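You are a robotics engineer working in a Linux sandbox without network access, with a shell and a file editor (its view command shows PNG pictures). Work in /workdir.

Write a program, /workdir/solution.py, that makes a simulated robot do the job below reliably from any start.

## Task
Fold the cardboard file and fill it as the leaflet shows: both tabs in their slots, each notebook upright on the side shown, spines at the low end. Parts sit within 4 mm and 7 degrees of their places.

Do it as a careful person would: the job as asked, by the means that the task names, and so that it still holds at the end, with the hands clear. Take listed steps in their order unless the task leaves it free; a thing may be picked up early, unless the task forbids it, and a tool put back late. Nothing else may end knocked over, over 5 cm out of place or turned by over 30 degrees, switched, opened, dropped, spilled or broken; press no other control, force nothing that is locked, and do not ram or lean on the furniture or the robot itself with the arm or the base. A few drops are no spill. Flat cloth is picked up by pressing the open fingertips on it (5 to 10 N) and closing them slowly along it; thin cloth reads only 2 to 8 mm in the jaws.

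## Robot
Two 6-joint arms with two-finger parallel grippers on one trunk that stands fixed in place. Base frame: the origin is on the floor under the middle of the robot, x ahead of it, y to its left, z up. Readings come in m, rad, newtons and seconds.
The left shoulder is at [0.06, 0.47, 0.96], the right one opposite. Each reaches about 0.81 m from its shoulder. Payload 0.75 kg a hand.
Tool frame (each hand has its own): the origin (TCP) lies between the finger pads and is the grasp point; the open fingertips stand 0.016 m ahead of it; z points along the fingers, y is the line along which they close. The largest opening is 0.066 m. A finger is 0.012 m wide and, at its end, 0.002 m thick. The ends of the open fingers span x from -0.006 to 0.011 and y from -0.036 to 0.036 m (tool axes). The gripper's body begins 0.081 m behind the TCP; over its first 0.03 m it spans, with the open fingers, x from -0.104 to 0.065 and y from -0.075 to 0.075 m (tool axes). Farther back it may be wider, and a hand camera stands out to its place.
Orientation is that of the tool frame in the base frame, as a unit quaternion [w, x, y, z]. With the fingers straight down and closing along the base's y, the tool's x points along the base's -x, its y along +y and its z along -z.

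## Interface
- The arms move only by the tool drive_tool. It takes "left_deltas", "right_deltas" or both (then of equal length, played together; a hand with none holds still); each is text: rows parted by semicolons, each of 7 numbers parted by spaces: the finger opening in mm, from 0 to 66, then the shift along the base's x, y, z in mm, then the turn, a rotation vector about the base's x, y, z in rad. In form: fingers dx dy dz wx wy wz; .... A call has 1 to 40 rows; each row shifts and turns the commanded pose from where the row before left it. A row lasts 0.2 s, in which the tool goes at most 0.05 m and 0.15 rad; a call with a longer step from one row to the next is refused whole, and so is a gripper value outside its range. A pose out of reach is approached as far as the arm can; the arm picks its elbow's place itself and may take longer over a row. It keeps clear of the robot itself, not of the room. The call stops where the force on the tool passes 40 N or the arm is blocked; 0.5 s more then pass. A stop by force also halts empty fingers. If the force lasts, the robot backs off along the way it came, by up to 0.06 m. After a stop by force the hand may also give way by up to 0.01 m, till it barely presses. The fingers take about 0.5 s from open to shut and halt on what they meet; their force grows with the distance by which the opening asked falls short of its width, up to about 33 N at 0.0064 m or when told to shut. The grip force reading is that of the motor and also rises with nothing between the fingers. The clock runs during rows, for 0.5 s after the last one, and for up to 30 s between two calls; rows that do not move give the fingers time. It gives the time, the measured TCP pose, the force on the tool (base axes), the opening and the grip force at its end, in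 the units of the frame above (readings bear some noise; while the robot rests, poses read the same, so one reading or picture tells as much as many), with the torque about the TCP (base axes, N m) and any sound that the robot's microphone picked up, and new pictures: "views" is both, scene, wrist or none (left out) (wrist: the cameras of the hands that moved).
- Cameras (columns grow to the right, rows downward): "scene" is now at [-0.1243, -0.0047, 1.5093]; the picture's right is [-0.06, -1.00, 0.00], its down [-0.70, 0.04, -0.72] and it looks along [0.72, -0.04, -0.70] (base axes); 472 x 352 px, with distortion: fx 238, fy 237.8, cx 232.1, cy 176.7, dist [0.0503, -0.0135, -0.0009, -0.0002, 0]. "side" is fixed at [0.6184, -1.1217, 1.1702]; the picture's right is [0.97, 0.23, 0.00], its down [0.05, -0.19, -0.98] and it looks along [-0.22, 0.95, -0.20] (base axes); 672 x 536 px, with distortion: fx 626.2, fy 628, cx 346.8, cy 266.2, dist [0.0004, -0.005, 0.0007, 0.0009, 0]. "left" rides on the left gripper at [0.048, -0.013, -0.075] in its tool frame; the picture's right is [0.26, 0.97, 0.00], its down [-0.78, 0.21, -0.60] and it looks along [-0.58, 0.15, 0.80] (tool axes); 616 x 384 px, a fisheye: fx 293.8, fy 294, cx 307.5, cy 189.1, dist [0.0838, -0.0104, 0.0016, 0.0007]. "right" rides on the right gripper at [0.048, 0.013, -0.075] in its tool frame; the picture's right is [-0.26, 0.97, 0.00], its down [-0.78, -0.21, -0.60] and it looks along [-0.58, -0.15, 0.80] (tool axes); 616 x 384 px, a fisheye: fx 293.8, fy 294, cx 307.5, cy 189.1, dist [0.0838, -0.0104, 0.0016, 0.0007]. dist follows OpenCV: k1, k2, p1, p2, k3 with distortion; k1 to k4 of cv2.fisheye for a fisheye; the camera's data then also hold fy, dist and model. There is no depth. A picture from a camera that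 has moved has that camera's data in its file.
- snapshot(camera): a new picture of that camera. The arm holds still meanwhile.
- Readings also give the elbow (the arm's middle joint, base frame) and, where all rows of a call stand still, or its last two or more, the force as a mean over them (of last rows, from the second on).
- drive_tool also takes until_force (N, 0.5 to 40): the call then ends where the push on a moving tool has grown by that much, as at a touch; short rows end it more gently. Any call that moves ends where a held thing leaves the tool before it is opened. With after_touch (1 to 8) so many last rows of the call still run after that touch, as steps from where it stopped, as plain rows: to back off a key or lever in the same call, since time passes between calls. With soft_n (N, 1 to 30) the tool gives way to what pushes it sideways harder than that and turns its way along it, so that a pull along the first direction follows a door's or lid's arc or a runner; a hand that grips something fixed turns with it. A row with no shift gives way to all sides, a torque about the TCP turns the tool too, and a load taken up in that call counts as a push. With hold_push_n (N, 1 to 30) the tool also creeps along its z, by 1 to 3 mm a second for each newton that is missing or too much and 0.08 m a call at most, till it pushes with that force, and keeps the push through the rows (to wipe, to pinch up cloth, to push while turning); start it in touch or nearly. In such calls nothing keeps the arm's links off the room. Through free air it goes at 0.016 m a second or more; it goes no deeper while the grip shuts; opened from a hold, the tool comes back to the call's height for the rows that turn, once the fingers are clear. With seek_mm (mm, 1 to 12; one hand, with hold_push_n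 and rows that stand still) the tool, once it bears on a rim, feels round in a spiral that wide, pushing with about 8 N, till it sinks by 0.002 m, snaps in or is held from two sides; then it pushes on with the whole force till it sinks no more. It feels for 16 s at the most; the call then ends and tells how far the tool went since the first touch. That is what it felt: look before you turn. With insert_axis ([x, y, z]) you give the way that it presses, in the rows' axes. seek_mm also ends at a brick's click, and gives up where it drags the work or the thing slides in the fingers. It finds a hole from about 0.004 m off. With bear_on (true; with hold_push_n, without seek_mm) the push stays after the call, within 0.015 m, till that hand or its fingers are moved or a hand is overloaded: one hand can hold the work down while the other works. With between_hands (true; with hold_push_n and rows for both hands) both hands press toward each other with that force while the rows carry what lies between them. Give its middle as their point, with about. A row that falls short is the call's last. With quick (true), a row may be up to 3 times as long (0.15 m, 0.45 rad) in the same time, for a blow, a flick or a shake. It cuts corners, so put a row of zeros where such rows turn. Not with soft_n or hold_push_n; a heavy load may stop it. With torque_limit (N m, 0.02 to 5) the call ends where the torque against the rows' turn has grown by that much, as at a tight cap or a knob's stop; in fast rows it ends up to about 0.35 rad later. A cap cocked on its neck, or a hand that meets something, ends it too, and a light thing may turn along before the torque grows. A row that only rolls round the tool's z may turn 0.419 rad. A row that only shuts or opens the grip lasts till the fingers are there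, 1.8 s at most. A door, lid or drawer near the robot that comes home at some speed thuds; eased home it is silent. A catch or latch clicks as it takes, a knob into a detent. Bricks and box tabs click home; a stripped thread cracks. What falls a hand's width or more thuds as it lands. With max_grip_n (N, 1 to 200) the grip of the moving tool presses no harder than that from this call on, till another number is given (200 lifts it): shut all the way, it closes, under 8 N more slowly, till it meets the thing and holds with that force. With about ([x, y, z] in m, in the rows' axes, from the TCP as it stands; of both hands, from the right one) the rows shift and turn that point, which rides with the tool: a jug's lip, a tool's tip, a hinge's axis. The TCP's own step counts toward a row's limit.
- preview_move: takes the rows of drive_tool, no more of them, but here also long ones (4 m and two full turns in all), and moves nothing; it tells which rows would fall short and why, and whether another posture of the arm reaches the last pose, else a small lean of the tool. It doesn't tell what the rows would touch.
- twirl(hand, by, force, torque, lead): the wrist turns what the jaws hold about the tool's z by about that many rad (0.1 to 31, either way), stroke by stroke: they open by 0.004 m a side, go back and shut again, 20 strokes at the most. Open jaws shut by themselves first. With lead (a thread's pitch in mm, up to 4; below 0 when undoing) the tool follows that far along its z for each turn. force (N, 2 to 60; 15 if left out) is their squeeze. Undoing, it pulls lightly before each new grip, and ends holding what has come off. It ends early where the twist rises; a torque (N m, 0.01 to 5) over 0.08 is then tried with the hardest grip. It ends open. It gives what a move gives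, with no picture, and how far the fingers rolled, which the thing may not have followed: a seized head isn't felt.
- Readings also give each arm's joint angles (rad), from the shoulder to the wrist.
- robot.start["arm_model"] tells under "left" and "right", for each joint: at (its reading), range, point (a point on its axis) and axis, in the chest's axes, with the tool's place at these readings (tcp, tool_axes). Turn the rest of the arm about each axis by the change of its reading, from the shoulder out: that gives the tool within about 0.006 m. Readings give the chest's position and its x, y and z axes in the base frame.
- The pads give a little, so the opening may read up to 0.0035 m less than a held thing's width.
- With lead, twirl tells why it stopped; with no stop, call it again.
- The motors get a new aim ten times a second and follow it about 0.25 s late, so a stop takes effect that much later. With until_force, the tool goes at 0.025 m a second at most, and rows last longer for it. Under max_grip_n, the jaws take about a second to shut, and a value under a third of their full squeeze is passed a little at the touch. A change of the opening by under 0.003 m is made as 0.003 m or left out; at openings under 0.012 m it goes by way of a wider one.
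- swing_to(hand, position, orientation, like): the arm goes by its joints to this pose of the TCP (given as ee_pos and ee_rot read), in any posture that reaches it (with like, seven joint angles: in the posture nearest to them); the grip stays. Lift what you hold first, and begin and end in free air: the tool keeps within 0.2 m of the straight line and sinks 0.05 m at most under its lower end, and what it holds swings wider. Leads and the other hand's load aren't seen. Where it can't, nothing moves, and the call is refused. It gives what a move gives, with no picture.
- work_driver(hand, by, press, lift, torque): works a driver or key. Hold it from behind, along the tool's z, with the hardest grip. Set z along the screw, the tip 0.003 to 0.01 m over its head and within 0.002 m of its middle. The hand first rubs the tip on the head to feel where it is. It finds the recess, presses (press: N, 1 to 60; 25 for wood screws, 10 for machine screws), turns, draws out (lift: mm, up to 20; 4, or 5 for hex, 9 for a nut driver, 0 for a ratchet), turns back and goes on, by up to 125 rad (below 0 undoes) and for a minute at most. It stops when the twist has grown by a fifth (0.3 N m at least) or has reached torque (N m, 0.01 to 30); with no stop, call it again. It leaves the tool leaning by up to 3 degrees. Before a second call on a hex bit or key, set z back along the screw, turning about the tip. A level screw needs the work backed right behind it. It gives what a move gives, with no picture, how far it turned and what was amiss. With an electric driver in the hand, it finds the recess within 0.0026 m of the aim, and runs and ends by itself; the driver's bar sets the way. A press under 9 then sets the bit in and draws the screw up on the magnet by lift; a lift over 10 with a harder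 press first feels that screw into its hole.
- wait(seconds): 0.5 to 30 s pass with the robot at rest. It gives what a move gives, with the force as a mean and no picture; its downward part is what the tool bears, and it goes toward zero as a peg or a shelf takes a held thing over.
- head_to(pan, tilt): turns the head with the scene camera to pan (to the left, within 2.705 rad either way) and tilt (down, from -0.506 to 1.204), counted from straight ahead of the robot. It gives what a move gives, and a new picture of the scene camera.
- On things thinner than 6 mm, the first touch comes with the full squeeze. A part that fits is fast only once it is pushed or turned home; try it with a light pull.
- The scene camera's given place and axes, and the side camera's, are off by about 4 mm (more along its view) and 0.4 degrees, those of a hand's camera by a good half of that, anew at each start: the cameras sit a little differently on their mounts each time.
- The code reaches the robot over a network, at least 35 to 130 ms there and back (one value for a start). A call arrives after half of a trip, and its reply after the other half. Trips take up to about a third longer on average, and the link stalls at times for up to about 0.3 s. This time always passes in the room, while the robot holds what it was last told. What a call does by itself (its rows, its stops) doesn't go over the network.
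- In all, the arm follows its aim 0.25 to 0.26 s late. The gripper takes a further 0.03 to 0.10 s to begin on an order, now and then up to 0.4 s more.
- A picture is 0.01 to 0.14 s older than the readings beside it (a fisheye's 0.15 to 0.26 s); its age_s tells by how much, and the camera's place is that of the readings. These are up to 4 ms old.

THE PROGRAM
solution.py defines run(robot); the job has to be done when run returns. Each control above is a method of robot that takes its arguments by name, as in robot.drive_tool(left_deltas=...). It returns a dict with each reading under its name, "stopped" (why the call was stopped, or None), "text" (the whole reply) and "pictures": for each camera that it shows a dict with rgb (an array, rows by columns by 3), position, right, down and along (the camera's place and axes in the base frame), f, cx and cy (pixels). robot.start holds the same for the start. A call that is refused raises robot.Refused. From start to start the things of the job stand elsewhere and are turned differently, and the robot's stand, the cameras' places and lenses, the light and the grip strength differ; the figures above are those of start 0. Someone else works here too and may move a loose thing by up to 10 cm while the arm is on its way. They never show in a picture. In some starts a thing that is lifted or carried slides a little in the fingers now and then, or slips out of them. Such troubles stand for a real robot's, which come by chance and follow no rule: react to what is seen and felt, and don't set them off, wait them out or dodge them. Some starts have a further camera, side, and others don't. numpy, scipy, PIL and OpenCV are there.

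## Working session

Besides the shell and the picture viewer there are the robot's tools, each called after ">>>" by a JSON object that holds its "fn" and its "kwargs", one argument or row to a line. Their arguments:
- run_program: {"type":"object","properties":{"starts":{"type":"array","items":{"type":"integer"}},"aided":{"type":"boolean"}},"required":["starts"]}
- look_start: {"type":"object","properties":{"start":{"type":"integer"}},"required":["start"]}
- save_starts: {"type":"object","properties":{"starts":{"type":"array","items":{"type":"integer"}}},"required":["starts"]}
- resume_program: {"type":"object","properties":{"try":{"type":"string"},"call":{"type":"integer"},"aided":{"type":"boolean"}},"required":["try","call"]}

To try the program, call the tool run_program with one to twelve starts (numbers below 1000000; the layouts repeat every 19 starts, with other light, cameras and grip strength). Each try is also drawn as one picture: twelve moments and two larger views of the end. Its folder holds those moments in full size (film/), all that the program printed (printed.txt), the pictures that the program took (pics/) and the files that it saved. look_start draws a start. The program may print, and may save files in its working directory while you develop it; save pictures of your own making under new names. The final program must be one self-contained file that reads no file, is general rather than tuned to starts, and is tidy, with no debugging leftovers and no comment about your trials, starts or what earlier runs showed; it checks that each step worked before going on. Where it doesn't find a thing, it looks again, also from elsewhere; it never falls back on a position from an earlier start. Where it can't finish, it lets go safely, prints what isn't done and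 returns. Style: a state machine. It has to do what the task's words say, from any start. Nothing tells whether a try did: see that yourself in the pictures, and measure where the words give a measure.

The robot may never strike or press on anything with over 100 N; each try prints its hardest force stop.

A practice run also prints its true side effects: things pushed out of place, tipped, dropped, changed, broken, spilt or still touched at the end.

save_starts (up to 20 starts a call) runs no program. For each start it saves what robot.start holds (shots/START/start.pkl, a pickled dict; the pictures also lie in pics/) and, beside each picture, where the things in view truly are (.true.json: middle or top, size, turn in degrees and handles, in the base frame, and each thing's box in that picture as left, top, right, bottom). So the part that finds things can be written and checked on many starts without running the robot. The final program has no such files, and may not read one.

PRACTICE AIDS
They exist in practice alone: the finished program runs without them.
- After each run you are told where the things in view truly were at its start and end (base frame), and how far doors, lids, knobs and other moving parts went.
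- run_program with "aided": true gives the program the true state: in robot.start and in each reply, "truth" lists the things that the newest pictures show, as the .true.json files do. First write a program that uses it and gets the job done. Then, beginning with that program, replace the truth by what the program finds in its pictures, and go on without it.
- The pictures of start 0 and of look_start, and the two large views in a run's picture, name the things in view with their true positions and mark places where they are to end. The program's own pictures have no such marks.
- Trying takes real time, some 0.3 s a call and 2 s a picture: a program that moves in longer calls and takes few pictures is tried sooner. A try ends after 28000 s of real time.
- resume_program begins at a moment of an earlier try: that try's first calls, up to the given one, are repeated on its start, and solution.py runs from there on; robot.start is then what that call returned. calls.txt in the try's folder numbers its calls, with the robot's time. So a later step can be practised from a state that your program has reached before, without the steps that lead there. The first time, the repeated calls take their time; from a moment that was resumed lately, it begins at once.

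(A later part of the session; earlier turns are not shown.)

```bash
cd /workdir; cat src/10_base.py src/20_kin.py src/30_card.py
```

```text
"""Fold the cardboard file and stand both notebooks in it, as the leaflet shows.

Lengths are in mm, joint angles in rad, the angles of the card in degrees.
"""
import re
from collections import Counter, namedtuple
from copy import copy
from functools import partial

import cv2
import numpy as np
from scipy.ndimage import binary_dilation, binary_opening, gaussian_filter, label, map_coordinates
from scipy.spatial.transform import Rotation

TABLE = 740.0
X, Y, Z = np.eye(3)
HERE = np.eye(4)


class Trouble(Exception):
    """A step could not be done or did not work."""


class Lost(Trouble):
    """The file has to be searched for."""


# ---------------------------------------------------------------- geometry

def unit(v):
    v = np.asarray(v, float)
    return v / np.maximum(np.linalg.norm(v, axis=-1, keepdims=True), 1e-12)


def cs(degrees):
    return np.array([np.cos(np.radians(degrees)), np.sin(np.radians(degrees))])


def rotation(vector):
    vector = np.asarray(vector, float)
    return Rotation.from_rotvec(vector.reshape(-1, 3)).as_matrix().reshape(*vector.shape, 3)


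def turn_between(a, b):
    return Rotation.from_matrix(b[:3, :3] @ a[:3, :3].T).as_rotvec()


def pose(axes=np.eye(3), origin=(0, 0, 0)):
    axes, origin = np.asarray(axes, float), np.asarray(origin, float)
    out = np.zeros(np.broadcast_shapes(axes.shape[:-2], origin.shape[:-1]) + (4, 4))
    out[..., :3, :3], out[..., :3, 3], out[..., 3, 3] = axes, origin, 1
    return out


def shift(x=0.0, y=0.0, z=0.0):
    return pose(origin=(x, y, z))


def inverse(frame):
    return np.linalg.inv(frame)


def carry(frame, points):
    """Points (n, 3) or one point of a frame, or of many frames, in the parent's axes."""
    points = np.asarray(points, float)
    if points.ndim == 1:
        return frame[..., :3, :3] @ points + frame[..., :3, 3]
    return points @ np.swapaxes(frame[..., :3, :3], -1, -2) + frame[..., None, :3, 3]


def hinge(point, axis, degrees):
    axes = rotation(np.multiply.outer(np.radians(degrees), np.asarray(axis, float)))
    return pose(axes, point - axes @ np.asarray(point, float))


def twist(v):
    return pose(rotation(v[3:]), v[:3])


def untwist(frame):
    return np.r_[frame[:3, 3], turn_between(HERE, frame)]


def on_table(spot):
    """The frame of a thing that stands at x, y and is turned by so many degrees."""
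    spot = np.asarray(spot, float)
    origin = np.stack([spot[..., 0], spot[..., 1], spot[..., 0] * 0 + TABLE], -1)
    return pose(rotation(np.multiply.outer(np.radians(spot[..., 2]), Z)), origin)


def spot_of(frame):
    return np.stack([frame[..., 0, 3], frame[..., 1, 3], np.degrees(np.arctan2(frame[..., 1, 0], frame[..., 0, 0]))], -1)


def spot_way(start, goals):
    way = goals - start
    way[..., 2] = (way[..., 2] + 180) % 360 - 180
    return way


def spot_distance(start, goals):
    return np.linalg.norm(spot_way(start, goals) * (1, 1, 2), axis=-1)


def grid(*ranges):
    return np.stack(np.meshgrid(*ranges, indexing='ij'), -1).reshape(-1, len(ranges))


def blend(a, b, t):
    axes = rotation(np.multiply.outer(t, turn_between(a, b))) @ a[:3, :3]
    return pose(axes, a[:3, 3] + np.multiply.outer(t, b[:3, 3] - a[:3, 3]))


def fill_in(start, goals, step, angle):
    """The poses after start, through the goals, at most a step and an angle apart."""
    path = []
    for goal in goals:
        far = np.linalg.norm(goal[:3, 3] - start[:3, 3]) / step
        n = max(1, int(np.ceil(max(far, np.linalg.norm(turn_between(start, goal)) / angle))))
        path.extend(blend(start, goal, np.arange(1, n + 1) / n))
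        start = goal
    return path


def box_distance(points, frame, half):
    out = abs(frame[:3, :3].T @ points.reshape(-1, 3).T - (frame[:3, 3] @ frame[:3, :3])[:, None]) - half[:, None]
    return (np.sqrt((np.maximum(out, 0) ** 2).sum(0)) + np.minimum(out.max(0), 0)).reshape(points.shape[:-1])


# -------------------------------------------------------------- kinematics

SHOULDER = {'left': np.array([60., 470, 960]), 'right': np.array([60., -470, 960])}
SENSE = {'left': np.array([-1., 1, 1, -1, 1, -1]), 'right': np.ones(6)}
LOWEST = np.array([-3.05, -1.815, 0.035, -3.05, -1.83, -3.05])
HIGHEST = np.array([3.05, 1.22, 3.106, 3.05, 2.199, 3.05])
UPPER_ARM, KINK, FOREARM, HAND = np.hypot(300, 60), np.arctan2(60, 300), 300.0, 199.7


def chain(side, joints):
    """The tool's pose, and each joint's axis and a point on it."""
    q = joints * SENSE[side]
    turns = rotation(q[:, None] * [Z, Y, Y, Z, Y, Z])
    r = [turns[0]]
    for turn in turns[1:]:
        r.append(r[-1] @ turn)
    elbow = SHOULDER[side] + r[1] @ [60, 0, 300]
    wrist = elbow + FOREARM * r[2][:, 2]
    axes = np.array([Z, r[0][:, 1], r[0][:, 1], r[2][:, 2], r[3][:, 1], r[4][:, 2]])
    points = np.array([SHOULDER[side], SHOULDER[side], elbow, wrist, wrist, wrist])
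    return pose(r[5], wrist + HAND * r[5][:, 2]), axes * SENSE[side][:, None], points


def forward(side, joints):
    return chain(side, joints)[0]


def jacobian(side, joints):
    tool, axes, points = chain(side, joints)
    return np.cross(axes, tool[:3, 3] - points).T


def weight_torque(side, joints):
    """What the arm's own weight asks of each joint, in N m."""
    tool, axes, points = chain(side, joints)
    masses = ((2, 0.6 * points[2] + 0.4 * points[1], 0.8), (3, (points[3] + points[2]) / 2, 0.75),
              (6, carry(tool, (-15, 0, -130)), 0.9))
    torque = np.zeros(6)
    for n, at, kg in masses:
        torque[:n] += (axes[:n] * np.cross(at - points[:n], -9.81e-3 * kg * Z)).sum(1)
    return torque


def bend(reach, height):
    """Shoulder and elbow angles that put the wrist so far from the shoulder."""
    cosine = (reach ** 2 + height ** 2 - UPPER_ARM ** 2 - FOREARM ** 2) / (2 * UPPER_ARM * FOREARM)
    elbow = np.arccos(np.clip(cosine, -1, 1))
    lean = np.arctan2(reach, height) - np.arctan2(FOREARM * np.sin(elbow), UPPER_ARM + FOREARM * np.cos(elbow))
    return lean - KINK, elbow + KINK


def solve(side, tools):
    """Joint angles for tool poses, for both postures of the wrist: (2, ..., 6)."""
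    axes = tools[..., :3, :3]
    wrist = tools[..., :3, 3] - HAND * axes[..., 2] - SHOULDER[side]
    pan = np.arctan2(wrist[..., 1], wrist[..., 0])
    lean, elbow = bend(np.hypot(wrist[..., 0], wrist[..., 1]), wrist[..., 2])
    c1, s1, c, s = np.cos(pan), np.sin(pan), np.cos(lean + elbow), np.sin(lean + elbow)
    rows = [[c1 * c, s1 * c, -s], [-s1, c1, 0 * s], [c1 * s, s1 * s, c]]
    w = np.stack([np.stack(row, -1) for row in rows], -2) @ axes
    pitch = np.arccos(np.clip(w[..., 2, 2], -1, 1))
    return SENSE[side] * np.stack([np.stack(
        [pan, lean, elbow, np.arctan2(k * w[..., 1, 2], k * w[..., 0, 2]), k * pitch,
         np.arctan2(k * w[..., 2, 1], -k * w[..., 2, 0])], -1) for k in (1, -1)])


# ---------------------------------------------------------------- the file
# Its frame: the origin under the middle of the floor, x to the tall end, y to the second side.
# Its state: x, y and turn on the table, then the angle of each crease.

FIRST, SECOND, LOW, TALL = -1, 1, -1, 1
CARD = 3.0
Panel = namedtuple('Panel', 'parent point axis outline')
WALL_X = {TALL: (97.2, 218.1, 225.0, 343.8), LOW: (97.2, 155.4, 162.2, 218.3)}
EAR_X, EAR_TIP, SIDE_Y = 94.0, 121.5, 31.5


def band(x0, x1, w0, w1):
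    return np.array([(x0, -w0), (x1, -w1), (x1, w1), (x0, w0)])


def side_top(x):
    return min(152.7, 89.3 + (x + EAR_X) * 63.4 / 152.5)


def cut_blank():
    panels = {'floor': Panel(None, None, None, band(-97.2, 97.2, SIDE_Y, SIDE_Y))}
    for s in (FIRST, SECOND):
        outline = [(-EAR_X, SIDE_Y), (-EAR_X, 89.3), (58.5, 152.7), (EAR_X, 152.7), (EAR_X, SIDE_Y)]
        panels['side', s] = Panel('floor', (0, s * SIDE_Y, CARD / 2), s * X, np.array(outline) * (1, s))
        for e, root, tip in ((LOW, 87.5, 75.5), (TALL, 149.5, 138.7)):
            outline = [(EAR_X, 35), (EAR_X, root), (EAR_TIP, tip), (EAR_TIP, 39), (EAR_TIP - 4, 35)]
            panels['ear', s, e] = Panel(('side', s), (e * EAR_X, 0, CARD / 2), -e * Y, np.array(outline) * (e, s))
    for e, x in WALL_X.items():
        parent = 'floor'
        for i, (part, w0, w1) in enumerate((('outer', 33, 33), ('top', 28.7, 28.7), ('inner', 28.8, 25.6))):
            panels[part, e] = Panel(parent, (e * x[i], 0, CARD / 2), -e * Y, band(e * x[i], e * x[i + 1], w0, w1))
            parent = part, e
    return panels


PANELS = cut_blank()
NUMBER = {name: i for i, name in enumerate(PANELS)}
SLOT = {name: i + 2 for name, i in NUMBER.items() if i}


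def lineage(name):
    return [] if name == 'floor' else lineage(PANELS[name].parent) + [name]


def altered(state, changes):
    state = np.array(state, float)
    for name, angle in changes.items():
        state[SLOT[name]] = angle
    return state


def strip_angles(state, e):
    return state[[SLOT[part, e] for part in ('outer', 'top', 'inner')]]


def curled_over(state, e):
    return strip_angles(state, e)[1:].sum() > 66


def latched(state, e):
    outer, top, inner = strip_angles(state, e)
    return outer > 74 and outer + top + inner > 250


def panel_frame(name, state):
    """Takes a point of the flat blank to where this panel has it, in the file's frame."""
    frame = HERE
    for link in lineage(name):
        frame = frame @ hinge(PANELS[link].point, PANELS[link].axis, state[..., SLOT[link]])
    return frame


def panel_frames(state):
    """The frames of all panels in the base frame: (..., panels, 4, 4)."""
    frames = {'floor': on_table(state[..., :3])}
    for name, slot in SLOT.items():
        panel = PANELS[name]
        frames[name] = frames[panel.parent] @ hinge(panel.point, panel.axis, state[..., slot])
    return np.stack(list(frames.values()), -3)


def edges_of(outline):
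    """Start, direction, outward normal and length of each edge of a convex outline."""
    for a, b in zip(outline, np.roll(outline, -1, 0)):
        along = unit(b - a)
        out = np.array([along[1], -along[0]])
        yield a, along, out * np.sign(out @ (a - outline.mean(0))), np.linalg.norm(b - a)


def model_blank(spacing=4.0):
    """Points along all edges with their outward normals and panels, and the faces of each panel."""
    points, normals, owners, faces = [], [], [], []
    for i, panel in enumerate(PANELS.values()):
        planes = [(0, 0, -1, 0), (0, 0, 1, -CARD)]
        for a, along, out, length in edges_of(panel.outline):
            planes.append((*out, 0, -out @ a))
            n = int((length - 3) / spacing)
            for t in (np.arange(n) - (n - 1) / 2) * spacing + length / 2:
                points.append((*(a + t * along), CARD / 2))
                normals.append((*out, 0))
                owners.append(i)
        faces.append((planes + planes[2:])[:7])
    return np.array(points), np.array(normals), np.array(owners), np.array(faces, float)


EDGE_POINTS, EDGE_NORMALS, EDGE_PANEL, FACES = model_blank()
MOVED_BY = np.array([[link in lineage(name) for link in SLOT] for name in PANELS])
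HINGE_POINTS = np.array([PANELS[name].point for name in SLOT])
HINGE_AXES = np.array([PANELS[name].axis for name in SLOT])


def each(frames, points, w=1):
    """Row by row, points (w=1) or directions (w=0) carried by their own frames."""
    return (frames[..., :3, :3] @ points[..., None])[..., 0] + w * frames[..., :3, 3]


def shape_of(state):
    """Points all over the file, in its own frame."""
    return each(panel_frames(np.r_[0, 0, 0, state[3:]])[EDGE_PANEL], EDGE_POINTS)[::7] - TABLE * Z


def card_distance(state, points):
    """How far points of the base frame are from each panel: (..., panels)."""
    planes = FACES @ inverse(panel_frames(state))
    out = np.maximum(np.tensordot(points, planes[..., :3], (-1, -1)) + planes[..., 3], 0)
    return np.hypot(out[..., :2].max(-1), out[..., 2:].max(-1))


def cast(frames, eye, rays):
    """The first panel that each unit ray meets (-1 for none), and how far away."""
    planes = (FACES @ inverse(frames)).reshape(-1, 4)
    slope = (planes[:, :3] @ rays.T).reshape(len(PANELS), 7, -1)
    t = -(planes @ np.append(eye, 1)).reshape(-1, 7, 1) / np.where(slope == 0, 1e-9, slope)
    enter, leave = np.where(slope < 0, t, 0).max(1), np.where(slope >= 0, t, np.inf).min(1)
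    depth = np.where(enter < leave, enter, np.inf)
    return np.where(np.isfinite(depth.min(0)), depth.argmin(0), -1), depth.min(0)


FREE_EDGE = (card_distance(np.zeros(15), EDGE_POINTS + TABLE * Z) < 0.5).sum(1) == 1


class Contour(namedtuple('Contour', 'points across rim panel outer')):
    """Points round the faces that show; rim is the width of the cut beside them, outer ones have no card behind."""

    def only(self, which):
        return Contour(*[part[which] for part in self])


def contour(state, eye):
    frames = panel_frames(state)
    own = frames[EDGE_PANEL]
    points, out, face = each(own, EDGE_POINTS), each(own, EDGE_NORMALS, 0), own[:, :3, 2]
    face = face * np.sign((face * (eye - points)).sum(1))[:, None]
    across = unit(np.cross(np.cross(face, out), points - eye))
    across *= np.sign((across * out).sum(1))[:, None]
    points, rim = points + CARD / 2 * face, CARD * np.maximum(-(across * face).sum(1), 0)
    far = np.linalg.norm(points - eye, axis=1)
    _, depth = cast(frames, eye, unit(points - 0.3 * across - eye))
    behind, depth_behind = cast(frames, eye, unit(points + (rim + np.where(FREE_EDGE, 3, 1))[:, None] * across - eye))
    inner = FREE_EDGE & (behind != EDGE_PANEL) & (depth_behind > far + 6)
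    edge = Contour(points + (rim * ~FREE_EDGE)[:, None] * across, across, rim * FREE_EDGE, EDGE_PANEL, behind < 0)
    return edge.only((depth > far - 5) & (edge.outer | inner))


def state_slopes(state, edge):
    """How far each edge point moves across itself for a unit change of each figure of the state."""
    frames = panel_frames(state)
    pivots = np.vstack([frames[0, :3, 3], each(frames[1:], HINGE_POINTS)])
    axes = np.vstack([Z, each(frames[1:], HINGE_AXES, 0)])
    slopes = np.radians(turning(edge, axes, pivots))
    slopes[:, 1:] *= MOVED_BY[edge.panel]
    return np.hstack([edge.across[:, :2], slopes])


def turning(edge, axes, pivots):
    return (np.cross(axes, edge.points[:, None] - pivots) * edge.across[:, None]).sum(-1)
```

```bash
cd /workdir; cat src/40_view.py src/45_fit.py src/50_room.py
```

```text
# ---------------------------------------------------------------- pictures

OPEN_FINGERS = [np.array([(0, 108), (224, 88), (230, 130), (128, 384), (0, 384)]),
                np.array([(376, 165), (396, 136), (505, 208), (616, 242), (616, 384), (406, 384)])]


def camera_place(picture):
    axes = np.array([picture['right'], picture['down'], picture['along']]).T
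    return pose(axes, 1000 * np.array(picture['position']))


def free_of_fingers(side):
    mask = np.ones((384, 616), np.uint8)
    cv2.fillPoly(mask, OPEN_FINGERS, 0)
    return mask if side == 'left' else mask[:, ::-1]


class View:
    """A picture as maps of brightness and colour, with the place of its camera."""

    def __init__(self, picture, place, usable=None):
        self.lens, self.place, self.rgb = picture, place, picture['rgb']
        red, green, blue = np.moveaxis(np.log(self.rgb.astype(np.float32) + 10), 2, 0)
        self.light, self.blue = gaussian_filter((red + green + blue) / 3, 0.6), gaussian_filter(blue, 0.6)
        self.redness, self.yellowness = gaussian_filter(red - green, 0.8), gaussian_filter(green - blue, 0.8)
        self.warmth = 0.7 * self.redness + self.yellowness
        self.usable = np.ones(self.light.shape, np.uint8) if usable is None else usable
        self.card, self.boxes = np.ones_like(self.light), []

    def balance(self, middle):
        """Take the table round some point for grey. What is warmer, or too bright to tell, may be card."""
        pixels = self.project(np.insert(middle + grid(*[np.arange(-300, 301, 10)] * 2), 2, TABLE, 1))
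        pixels = pixels[self.shows(pixels)]
        if len(pixels) > 20:
            grey = pixels[np.argsort(self.read(self.warmth, pixels))[len(pixels) // 4:len(pixels) * 9 // 20]]
            for image in (self.redness, self.yellowness, self.warmth):
                image -= np.median(self.read(image, grey))
            self.card = np.clip((self.warmth - 0.02) / 0.05, self.rgb.max(2) > 247, 1)
        return self

    def but(self, **changes):
        other = copy(self)
        vars(other).update(changes)
        return other

    def seeing(self, image):
        """The same view for an outline inside which some map is higher than outside."""
        return self.but(light=np.zeros_like(image), warmth=image / 1.5, card=np.ones_like(image))

    def trace(self, outline, *what):
        """An outline as it is from here, less what this view's boxes hide of it."""
        edge = outline(*what, self.eye)
        for frame, half in self.boxes:
            start, end = carry(inverse(frame), edge.points), carry(inverse(frame), self.eye)
            t = (np.array([3 - half, half - 3])[:, None] - start) / (end - start + 1e-9)
            edge = edge.only(np.maximum(t.min(0).max(1), 0) > np.minimum(t.max(0).min(1), 1))
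        return edge

    @property
    def eye(self):
        return self.place[:3, 3]

    def project(self, points):
        return self.pixels((points - self.eye) @ self.place[:3, :3])

    def pixels(self, q):
        k, ahead = self.lens['dist'], np.maximum(q[..., 2], 1e-3)
        if self.lens['model'] == 'fisheye':
            r = np.maximum(np.hypot(q[..., 0], q[..., 1]), 1e-9)
            t = np.minimum(np.arctan2(r, q[..., 2]), 1.5)
            scale = t * np.polyval([k[3], k[2], k[1], k[0], 1], t * t) / r
            x, y = q[..., 0] * scale, q[..., 1] * scale
        else:
            a, b = np.clip(q[..., 0] / ahead, -2, 2), np.clip(q[..., 1] / ahead, -2, 2)
            r2 = a * a + b * b
            scale = np.polyval([k[4], k[1], k[0], 1], np.minimum(r2, 3))
            x = a * scale + 2 * k[2] * a * b + k[3] * (r2 + 2 * a * a)
            y = b * scale + k[2] * (r2 + 2 * b * b) + 2 * k[3] * a * b
        return np.stack([self.lens['f'] * x + self.lens['cx'], self.lens['fy'] * y + self.lens['cy']], -1)

    def shows(self, pixels):
        return self.read(self.usable, pixels, 0) > 0

    @staticmethod
    def read(image, pixels, order=1):
        return map_coordinates(image, [pixels[..., 1], pixels[..., 0]], order=order)

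    def pixel_size(self, points):
        return np.linalg.norm(points - self.eye, axis=-1) / self.lens['f']

    def profiles(self, edge, offsets):
        """The pixels on lines across the edge, at offsets of about so many pixels."""
        middle = self.project(edge.points)
        step = self.project(edge.points + edge.across * self.pixel_size(edge.points)[:, None]) - middle
        return middle[:, None] + offsets[..., None] * step[:, None]

    @staticmethod
    def strength(light, warmth, outer):
        """How much drops in light and warmth look like an edge of the card, from 0 to 1."""
        drop = np.where(outer, np.maximum(light + 1.5 * warmth, 0.5 * abs(light) + np.minimum(warmth, 0)), abs(light))
        return np.tanh(np.maximum(drop, 0) / 0.25)

    def evidence(self, edge, frames, width):
        """For each frame that may carry an outline, what speaks for each of its points within a width."""
        inside, outside = (self.project(carry(frames, edge.points + k * width * edge.across)) for k in (-1, 1))
        light, warmth = (self.read(image, inside) - self.read(image, outside) for image in (self.light, self.warmth))
        merit = (self.strength(light, warmth, edge.outer) + 0.2) * self.read(self.card, inside, 0) - 0.6
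        return merit * np.where(edge.outer, 1, 0.5) * self.shows(inside) * self.shows(outside)

    def find_edges(self, edge, reach):
        """How many pixels farther out the picture has each edge point, and how strongly (nan if out of sight)."""
        offsets = np.arange(-reach - 1.25, reach + 1.26, 0.25)
        pixels = self.profiles(edge, offsets)
        rims = self.profiles(edge, offsets + (edge.rim / self.pixel_size(edge.points))[:, None])
        lines = self.read(self.light, pixels), self.read(self.warmth, rims)
        strength = self.strength(*[line[:, :-10] - line[:, 10:] for line in lines], edge.outer[:, None])
        strength *= 0.2 + 0.8 * self.read(self.card, self.profiles(edge, offsets[5:-5] - 2.5), 0)
        best = (strength * (1 - 0.15 * (offsets[5:-5] / reach) ** 2)).argmax(1)
        peak = strength[np.arange(len(best)), best] * (best > 0) * (best < strength.shape[1] - 1)
        return offsets[5:-5][best], np.where(self.shows(pixels).all(1), peak, np.nan)

    def slopes(self, edge, frame):
        """How many pixels each edge point moves for a twist about a frame."""
        axes = frame[:3, :3]
        return np.hstack([edge.across @ axes, turning(edge, axes.T, frame[:3, 3])]) / self.pixel_size(edge.points)[:, None]


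def straight_edges(lines, frame, eye, spacing):
    """The contour of some lines in a frame; each is given by its ends and a direction that leads out."""
    points, across = [], []
    for a, b, out in lines:
        a, b = carry(frame, [a, b])
        n = max(3, int(np.linalg.norm(b - a) / spacing))
        normal = unit(np.cross(b - a, a - eye))
        points.extend(a + (np.arange(n)[:, None] + 1) / (n + 1) * (b - a))
        across.extend([normal * np.sign(normal @ frame[:3, :3] @ out)] * n)
    none = np.zeros(len(points), int)
    return Contour(np.array(points), np.array(across), none, none, none == 0)


def search_spots(merit, middle, reach, turn):
    """Spots round a middle one, the best first; their merit is asked for in ever finer steps."""
    steps = (16, 8, 4, 2) if reach > 50 else (8, 4, 2)
    offsets, turns = np.arange(-reach, reach + 1, steps[0]), np.arange(-turn, turn + 1, steps[0] * 3 / 8)
    spots = middle + grid(offsets, offsets, turns)
    for step in steps:
        if step < steps[0]:
            spots = (spots[:200, None] + step / 2 * grid((-1, 1), (-1, 1), (-3 / 8, 3 / 8))).reshape(-1, 3)
        merits = [merit(some, step) for some in np.array_split(spots, 1 + len(spots) // 3000)]
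        spots = spots[np.argsort(-np.concatenate(merits))]
    return spots


def match_outline(views, outline, spot, reach, turn):
    """Where an outline fits, the best first; it is given for its thing at one spot, as a function of the eye."""
    def merit(spots, step):
        frames = on_table(spots) @ inverse(on_table(spot))
        return sum(view.evidence(edge.only(np.flatnonzero(edge.outer)[::sparse * step // 8 + 1]), frames,
                                 0.75 * step + 1.5).sum(1) for view, edge in zip(views, edges))

    edges = [view.trace(outline) for view in views]
    sparse = max(len(edge.points) for edge in edges) // 120
    return search_spots(merit, spot, reach, turn)


def robust_step(slopes, misses, spread, scale, away=0):
    """The change that best explains the misses, of figures that are so far away from what was expected."""
    step = np.zeros(len(spread))
    for _ in range(6):
        weighted = slopes.T / (1 + ((misses - slopes @ step) / scale) ** 2)
        step = np.linalg.solve(weighted @ slopes + np.diag(spread ** -2.0), weighted @ misses - away / spread ** 2)
    return step


def snap(views, outline, frame, spread, reaches=(8, 6, 4, 3, 3)):
    """Draw a rigid outline onto the edges in the pictures, by a twist about a frame.

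    Gives where that takes the frame, the slopes of the points that then fit, and their share of those in sight.
    """
    change = np.zeros(6)
    for reach in reaches:
        found = []
        for view in views:
            view = view.but(place=frame @ inverse(frame @ twist(change)) @ view.place)
            edge = view.trace(outline)
            found.append((view.slopes(edge, frame), *view.find_edges(edge, reach)))
        slopes, misses, peaks = map(np.concatenate, zip(*found))
        change += robust_step(slopes[peaks > 0.25], misses[peaks > 0.25], spread, max(0.5, reach / 6), change)
    good = (peaks > 0.25) & (abs(misses) < 1.3)
    return frame @ twist(change), slopes[good], good.sum() / max(np.isfinite(peaks).sum(), 30)


def freedom(mm, degrees):
    return np.r_[np.broadcast_to(mm, 3), np.radians(np.broadcast_to(degrees, 3))]



# -------------------------------------------------------- finding the file

def support(views, state):
    """For each panel, how many of its edge points the pictures should show, and how many of them they do."""
    counts = np.zeros((2, len(PANELS)))
    for view in views:
        edge = view.trace(contour, state)
        peaks = view.find_edges(edge, 2.5)[1]
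        weights = np.where(edge.outer, 1, 0.5) * np.isfinite(peaks)
        counts += [np.bincount(edge.panel, w, len(PANELS)) for w in (weights, weights * np.clip(np.nan_to_num(peaks) / 0.5, 0, 1))]
    return counts


def borne_out(views, state):
    shown, found = support(views, state).sum(1)
    return found / max(shown, 100)


def likely_states(views, state, reach, turn):
    """The state with the file moved to the two different spots where its outline fits best."""
    spots = match_outline(views, partial(contour, state), state[:3], reach, turn)
    return [np.r_[spot, state[3:]] for spot in (spots[0], *spots[spot_distance(spots, spots[0]) > 20][:1])]


def bent(state, name, angle):
    """The state with one crease at an angle; the two at the top of a wall count as one."""
    if name[0] != 'top':
        return altered(state, {name: angle})
    top = min(0.9 * angle, 85)
    return altered(state, {name: top, ('inner', name[1]): angle - top})


def search_crease(views, state, name, likely):
    """Turn one crease to where the pictures bear its panels out best, with a liking for some angles."""
    panel, hanging = PANELS[name], MOVED_BY[:, SLOT[name] - 3]
    own = hanging if name[0] == 'top' else np.arange(len(PANELS)) == NUMBER[name]
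    fine, angles, merits = np.arange(-10, 10, 4 if name[0] == 'ear' else 1), [], []
    for angle in range(5, 180 if name[0] == 'top' else 90, 20):
        trial, merit = bent(state, name, angle), np.zeros((len(fine), len(PANELS)))
        parent = panel_frames(trial)[NUMBER[panel.parent]]
        turns = parent @ hinge(panel.point, panel.axis, fine) @ inverse(parent)
        for view in views:
            edge = view.trace(contour, trial)
            for part, frames in ((edge.only(hanging[edge.panel]), turns), (edge.only(~hanging[edge.panel]), HERE)):
                merit += view.evidence(part, frames, 3) @ np.eye(len(PANELS))[part.panel]
        angles.extend(angle + fine)
        merits.extend(merit[:, own | ~hanging].sum(1) + np.maximum(merit[:, hanging & ~own].sum(1), 0))
    strange = np.minimum(abs(np.subtract.outer(angles, likely)).min(1) / 20, 4 if name[0] == 'ear' else 2)
    return angles[np.argmax(merits - 6 * strange)]


def refine(views, state, spread, reaches=(6, 4, 3, 3)):
    """Draw the outline onto the edges in the pictures. Gives the state and how doubtful each figure of it stays."""
    start = state
    for reach in reaches:
        slopes, misses = [], []
        for view in views:
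            edge = view.trace(contour, state)
            miss, peaks = view.find_edges(edge, reach)
            weights = np.where(peaks > 0.25, np.where(edge.outer, 1, 0.6), 0)
            slopes.append(state_slopes(state, edge) * (weights / view.pixel_size(edge.points))[:, None])
            misses.append(miss * weights)
        slopes = np.vstack(slopes) / 2
        state = state + robust_step(slopes, np.concatenate(misses) / 2, spread, max(0.5, reach / 6), state - start)
    return state, np.sqrt(np.diag(np.linalg.inv(slopes.T @ slopes + np.diag(spread ** -2.0))))


LOOSE = np.array([6, 6, 3] + [6] * 12)


def locked(state):
    """The state as latched walls allow it, and how free each of its figures is."""
    spread, squared = LOOSE.copy(), max(state[SLOT['side', s]] for s in (FIRST, SECOND)) > 80
    for e in (LOW, TALL):
        if latched(state, e):
            outer, ears = 90 if squared else 86, [('ear', s, e) for s in (FIRST, SECOND)]
            angles = {('outer', e): outer, ('top', e): 89, ('inner', e): 90, **dict.fromkeys(ears, outer - 0.5)}
            state, spread = altered(state, angles), altered(spread, dict.fromkeys(angles, 0.2 if squared else 1))
    return state, spread


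def fit_file(views, guesses, reach, turn):
    """The state that the pictures show, how doubtful its figures are, and the share of its outline that they bear out."""
    def crease(state, name):
        return state[SLOT[name]] + (state[SLOT['inner', name[1]]] if name[0] == 'top' else 0)

    def merit(state):
        shown, found = support(views, state).sum(1)
        strange = sum(min(min(abs(crease(state, name) - crease(guess, name)) for guess in guesses) / 20, 3) for name in creases)
        return found - 0.7 * shown - 2 * strange

    creases = [name for name in SLOT if name[0] != 'inner']
    starts = [refine(views, start, LOOSE)[0] for guess in guesses for start in likely_states(views, guess, reach, turn)]
    state = max(starts, key=merit)
    for name in creases:
        likely = [crease(guess, name) for guess in guesses]
        shown, found = support(views, state)[:, MOVED_BY[:, SLOT[name] - 3]].sum(1)
        if np.ptp(likely) > 4 or found < 0.85 * shown:
            angle = search_crease(views, state, name, likely)
            if abs(angle - crease(state, name)) > 3:
                state = max(state, refine(views, bent(state, name, angle), LOOSE, (4, 3))[0], key=merit)
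    state, doubt = refine(views, *locked(state), (4, 3, 2))
    return state, doubt, borne_out(views, state)

# ------------------------------------------------------------ room to move

TIP = shift(3.2, 0, 16)
FLIP = pose(rotation(np.pi * Z))
PLATFORM = (shift(-100, 0, 700), np.array([275, 620, 130]))
LEAFLET, LEAFLET_HALF = hinge((0, 0, 0), X, -28) @ shift(z=150), np.array([210, 8, 150])
RACK = np.array([164, 124, 70])
# Balls round the gripper's body, its neck and its open fingers, from the fingertips: x, y, z and radius.
BODY = np.array([(-3, -55, -111, 26), (-3, 55, -111, 26), (-3, 0, -111, 26), (-83, 0, -116, 30), (45, 0, -94, 22),
                 (-3, 0, -156, 40), (-3, 0, -216, 45)], float)
GRIPPER = np.vstack([BODY, (0, 0, -61, 20)])
SHUT_HAND = np.vstack([GRIPPER, (0, 0, -10, 20)])
OPEN_HAND = np.vstack([GRIPPER, [(0, s * y, z, r) for s in (-1, 1) for y, z, r in ((35, -6, 8), (44, -45, 18))]])


def body_balls(tips):
    """The balls of the gripper's body at some poses, either way round."""
    centres = carry(np.array([tips, tips @ FLIP]), BODY[:, :3])
    return np.concatenate([centres, centres[..., :1] * 0 + BODY[:, 3:]], -1).reshape(-1, 4)


def ball_gaps(these, those):
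    return np.linalg.norm(these[..., None, :3] - those[:, :3], axis=-1) - these[..., 3:] - those[:, 3]


class Room:
    """What stands round the file, and where the table is bare."""

    CORNER, CELL = np.array([100, -600]), 10

    def __init__(self):
        self.things = {'platform': PLATFORM}
        self.bare = np.ones((90, 140), bool)
        self.rack, self.leaflet, self.books = None, None, {}
        self.file_states = []

    def put(self, book, frame):
        self.books[book.name], self.things[book.name] = frame, standing(frame, book.size)

    def put_rack(self, spot, books):
        self.rack, self.things['rack'] = spot, standing(on_table(spot), RACK)
        for book in books:
            self.put(book, on_table(spot) @ book.slot)

    def put_leaflet(self, spot):
        self.leaflet, self.things['leaflet'] = spot, (on_table(spot) @ LEAFLET, LEAFLET_HALF)
        self.things.setdefault('wall', (on_table(spot) @ shift(y=250), np.array([500, 50, 900])))

    def without(self, *names):
        other = copy(self)
        other.things = {name: box for name, box in self.things.items() if name not in names}
        return other

    def clearance(self, points):
        return np.min([box_distance(points, *box) for box in self.things.values()], 0)

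    def distance(self, points):
        """As clearance, but also from the table and from the file in any state that it may be in."""
        cards = [card_distance(state, points).min(-1) for state in self.file_states]
        return np.min([self.clearance(points), points[..., 2] - TABLE, *cards], 0)

    def holds(self, shape, spots, gap=14):
        """Whether the points of a shape fit at these spots: on bare table, and clear of everything."""
        points = carry(on_table(spots), shape)
        cells = np.round((points[:, shape[:, 2] < 30, :2] - self.CORNER) / self.CELL).astype(int)
        cells = np.clip(cells, 0, np.array(self.bare.shape) - 1)
        return self.bare[cells[..., 0], cells[..., 1]].all(1) & (self.clearance(points).min(1) > gap)


class Reach:
    """An arm's kinematics with the errors of this robot: of its stand, its joints and its camera's mount."""

    SPREAD = np.array([10, 10, 5, 0.0055, 0.0055, 0.02] + [0.003] * 3 + [0.04] * 3 + [2.6] * 3 + [0.0026] * 3)

    def __init__(self, side, errors=np.zeros(18)):
        self.side, self.errors, self.offsets = side, errors, errors[6:12]
        self.stand = shift(*SHOULDER[side]) @ twist(errors[:6]) @ shift(*-SHOULDER[side])

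    def tip(self, joints):
        return self.stand @ forward(self.side, joints + self.offsets) @ TIP

    def joints(self, tips):
        return solve(self.side, inverse(self.stand) @ tips @ inverse(TIP)) - self.offsets

    def gaps(self, tips, room):
        """How near the gripper and the forearm come to things and to the shoulder, and how near to the table."""
        balls = carry(tips, SHUT_HAND[:, :3])
        floor = (balls[..., :-1, 2] - TABLE - GRIPPER[:, 3]).min(-1)
        shoulder = np.linalg.norm(balls[..., :2] - SHOULDER[self.side][:2], axis=-1) - 90
        shoulder += np.maximum(balls[..., 2] - 1000, 0)
        return (np.minimum(room.clearance(balls), shoulder) - SHUT_HAND[:, 3]).min(-1), floor

    def link_gaps(self, tips, points):
        """How near some points (..., k, 3) come to the middle lines of the arm's links."""
        wrist = carry(tips @ inverse(TIP), (0, 0, -HAND)) - SHOULDER[self.side]
        reach = np.hypot(wrist[..., :1], wrist[..., 1:2])
        lean = bend(reach, wrist[..., 2:])[0] + KINK
        elbow = UPPER_ARM * np.concatenate([np.sin(lean) * wrist[..., :2] / reach, np.cos(lean)], -1)
        links = [a + t * (b - a) for a, b in ((0, elbow), (elbow, wrist)) for t in np.linspace(0, 1, 7)]
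        return np.min([np.linalg.norm(points - SHOULDER[self.side] - at[..., None, :], axis=-1).min(-1) for at in links], 0)

    def margins(self, paths, room, straightest=0.25):
        """How easily paths (n, poses, 4, 4) are followed, by flip and wrist posture; in rad, 20 mm count 0.3."""
        out = []
        for tips in (paths, paths @ FLIP):
            q = self.joints(tips)
            margin = np.minimum(0.1 + np.minimum(q - LOWEST, HIGHEST - q).min(-1), abs(q[..., 4] + self.offsets[4]))
            margin = np.minimum(margin, q[..., 2] - KINK - straightest).min(-1)
            margin[abs(np.diff(q, axis=-2)).max((-1, -2), initial=0) > 1] = -1
            fair = margin.max(0) > 0
            things, floor = self.gaps(tips[fair], room)
            margin[:, fair] = np.minimum(margin[:, fair], np.minimum(0.015 * things, 0.1 + 0.03 * floor).min(-1))
            out.append(margin)
        return np.array(out)
```

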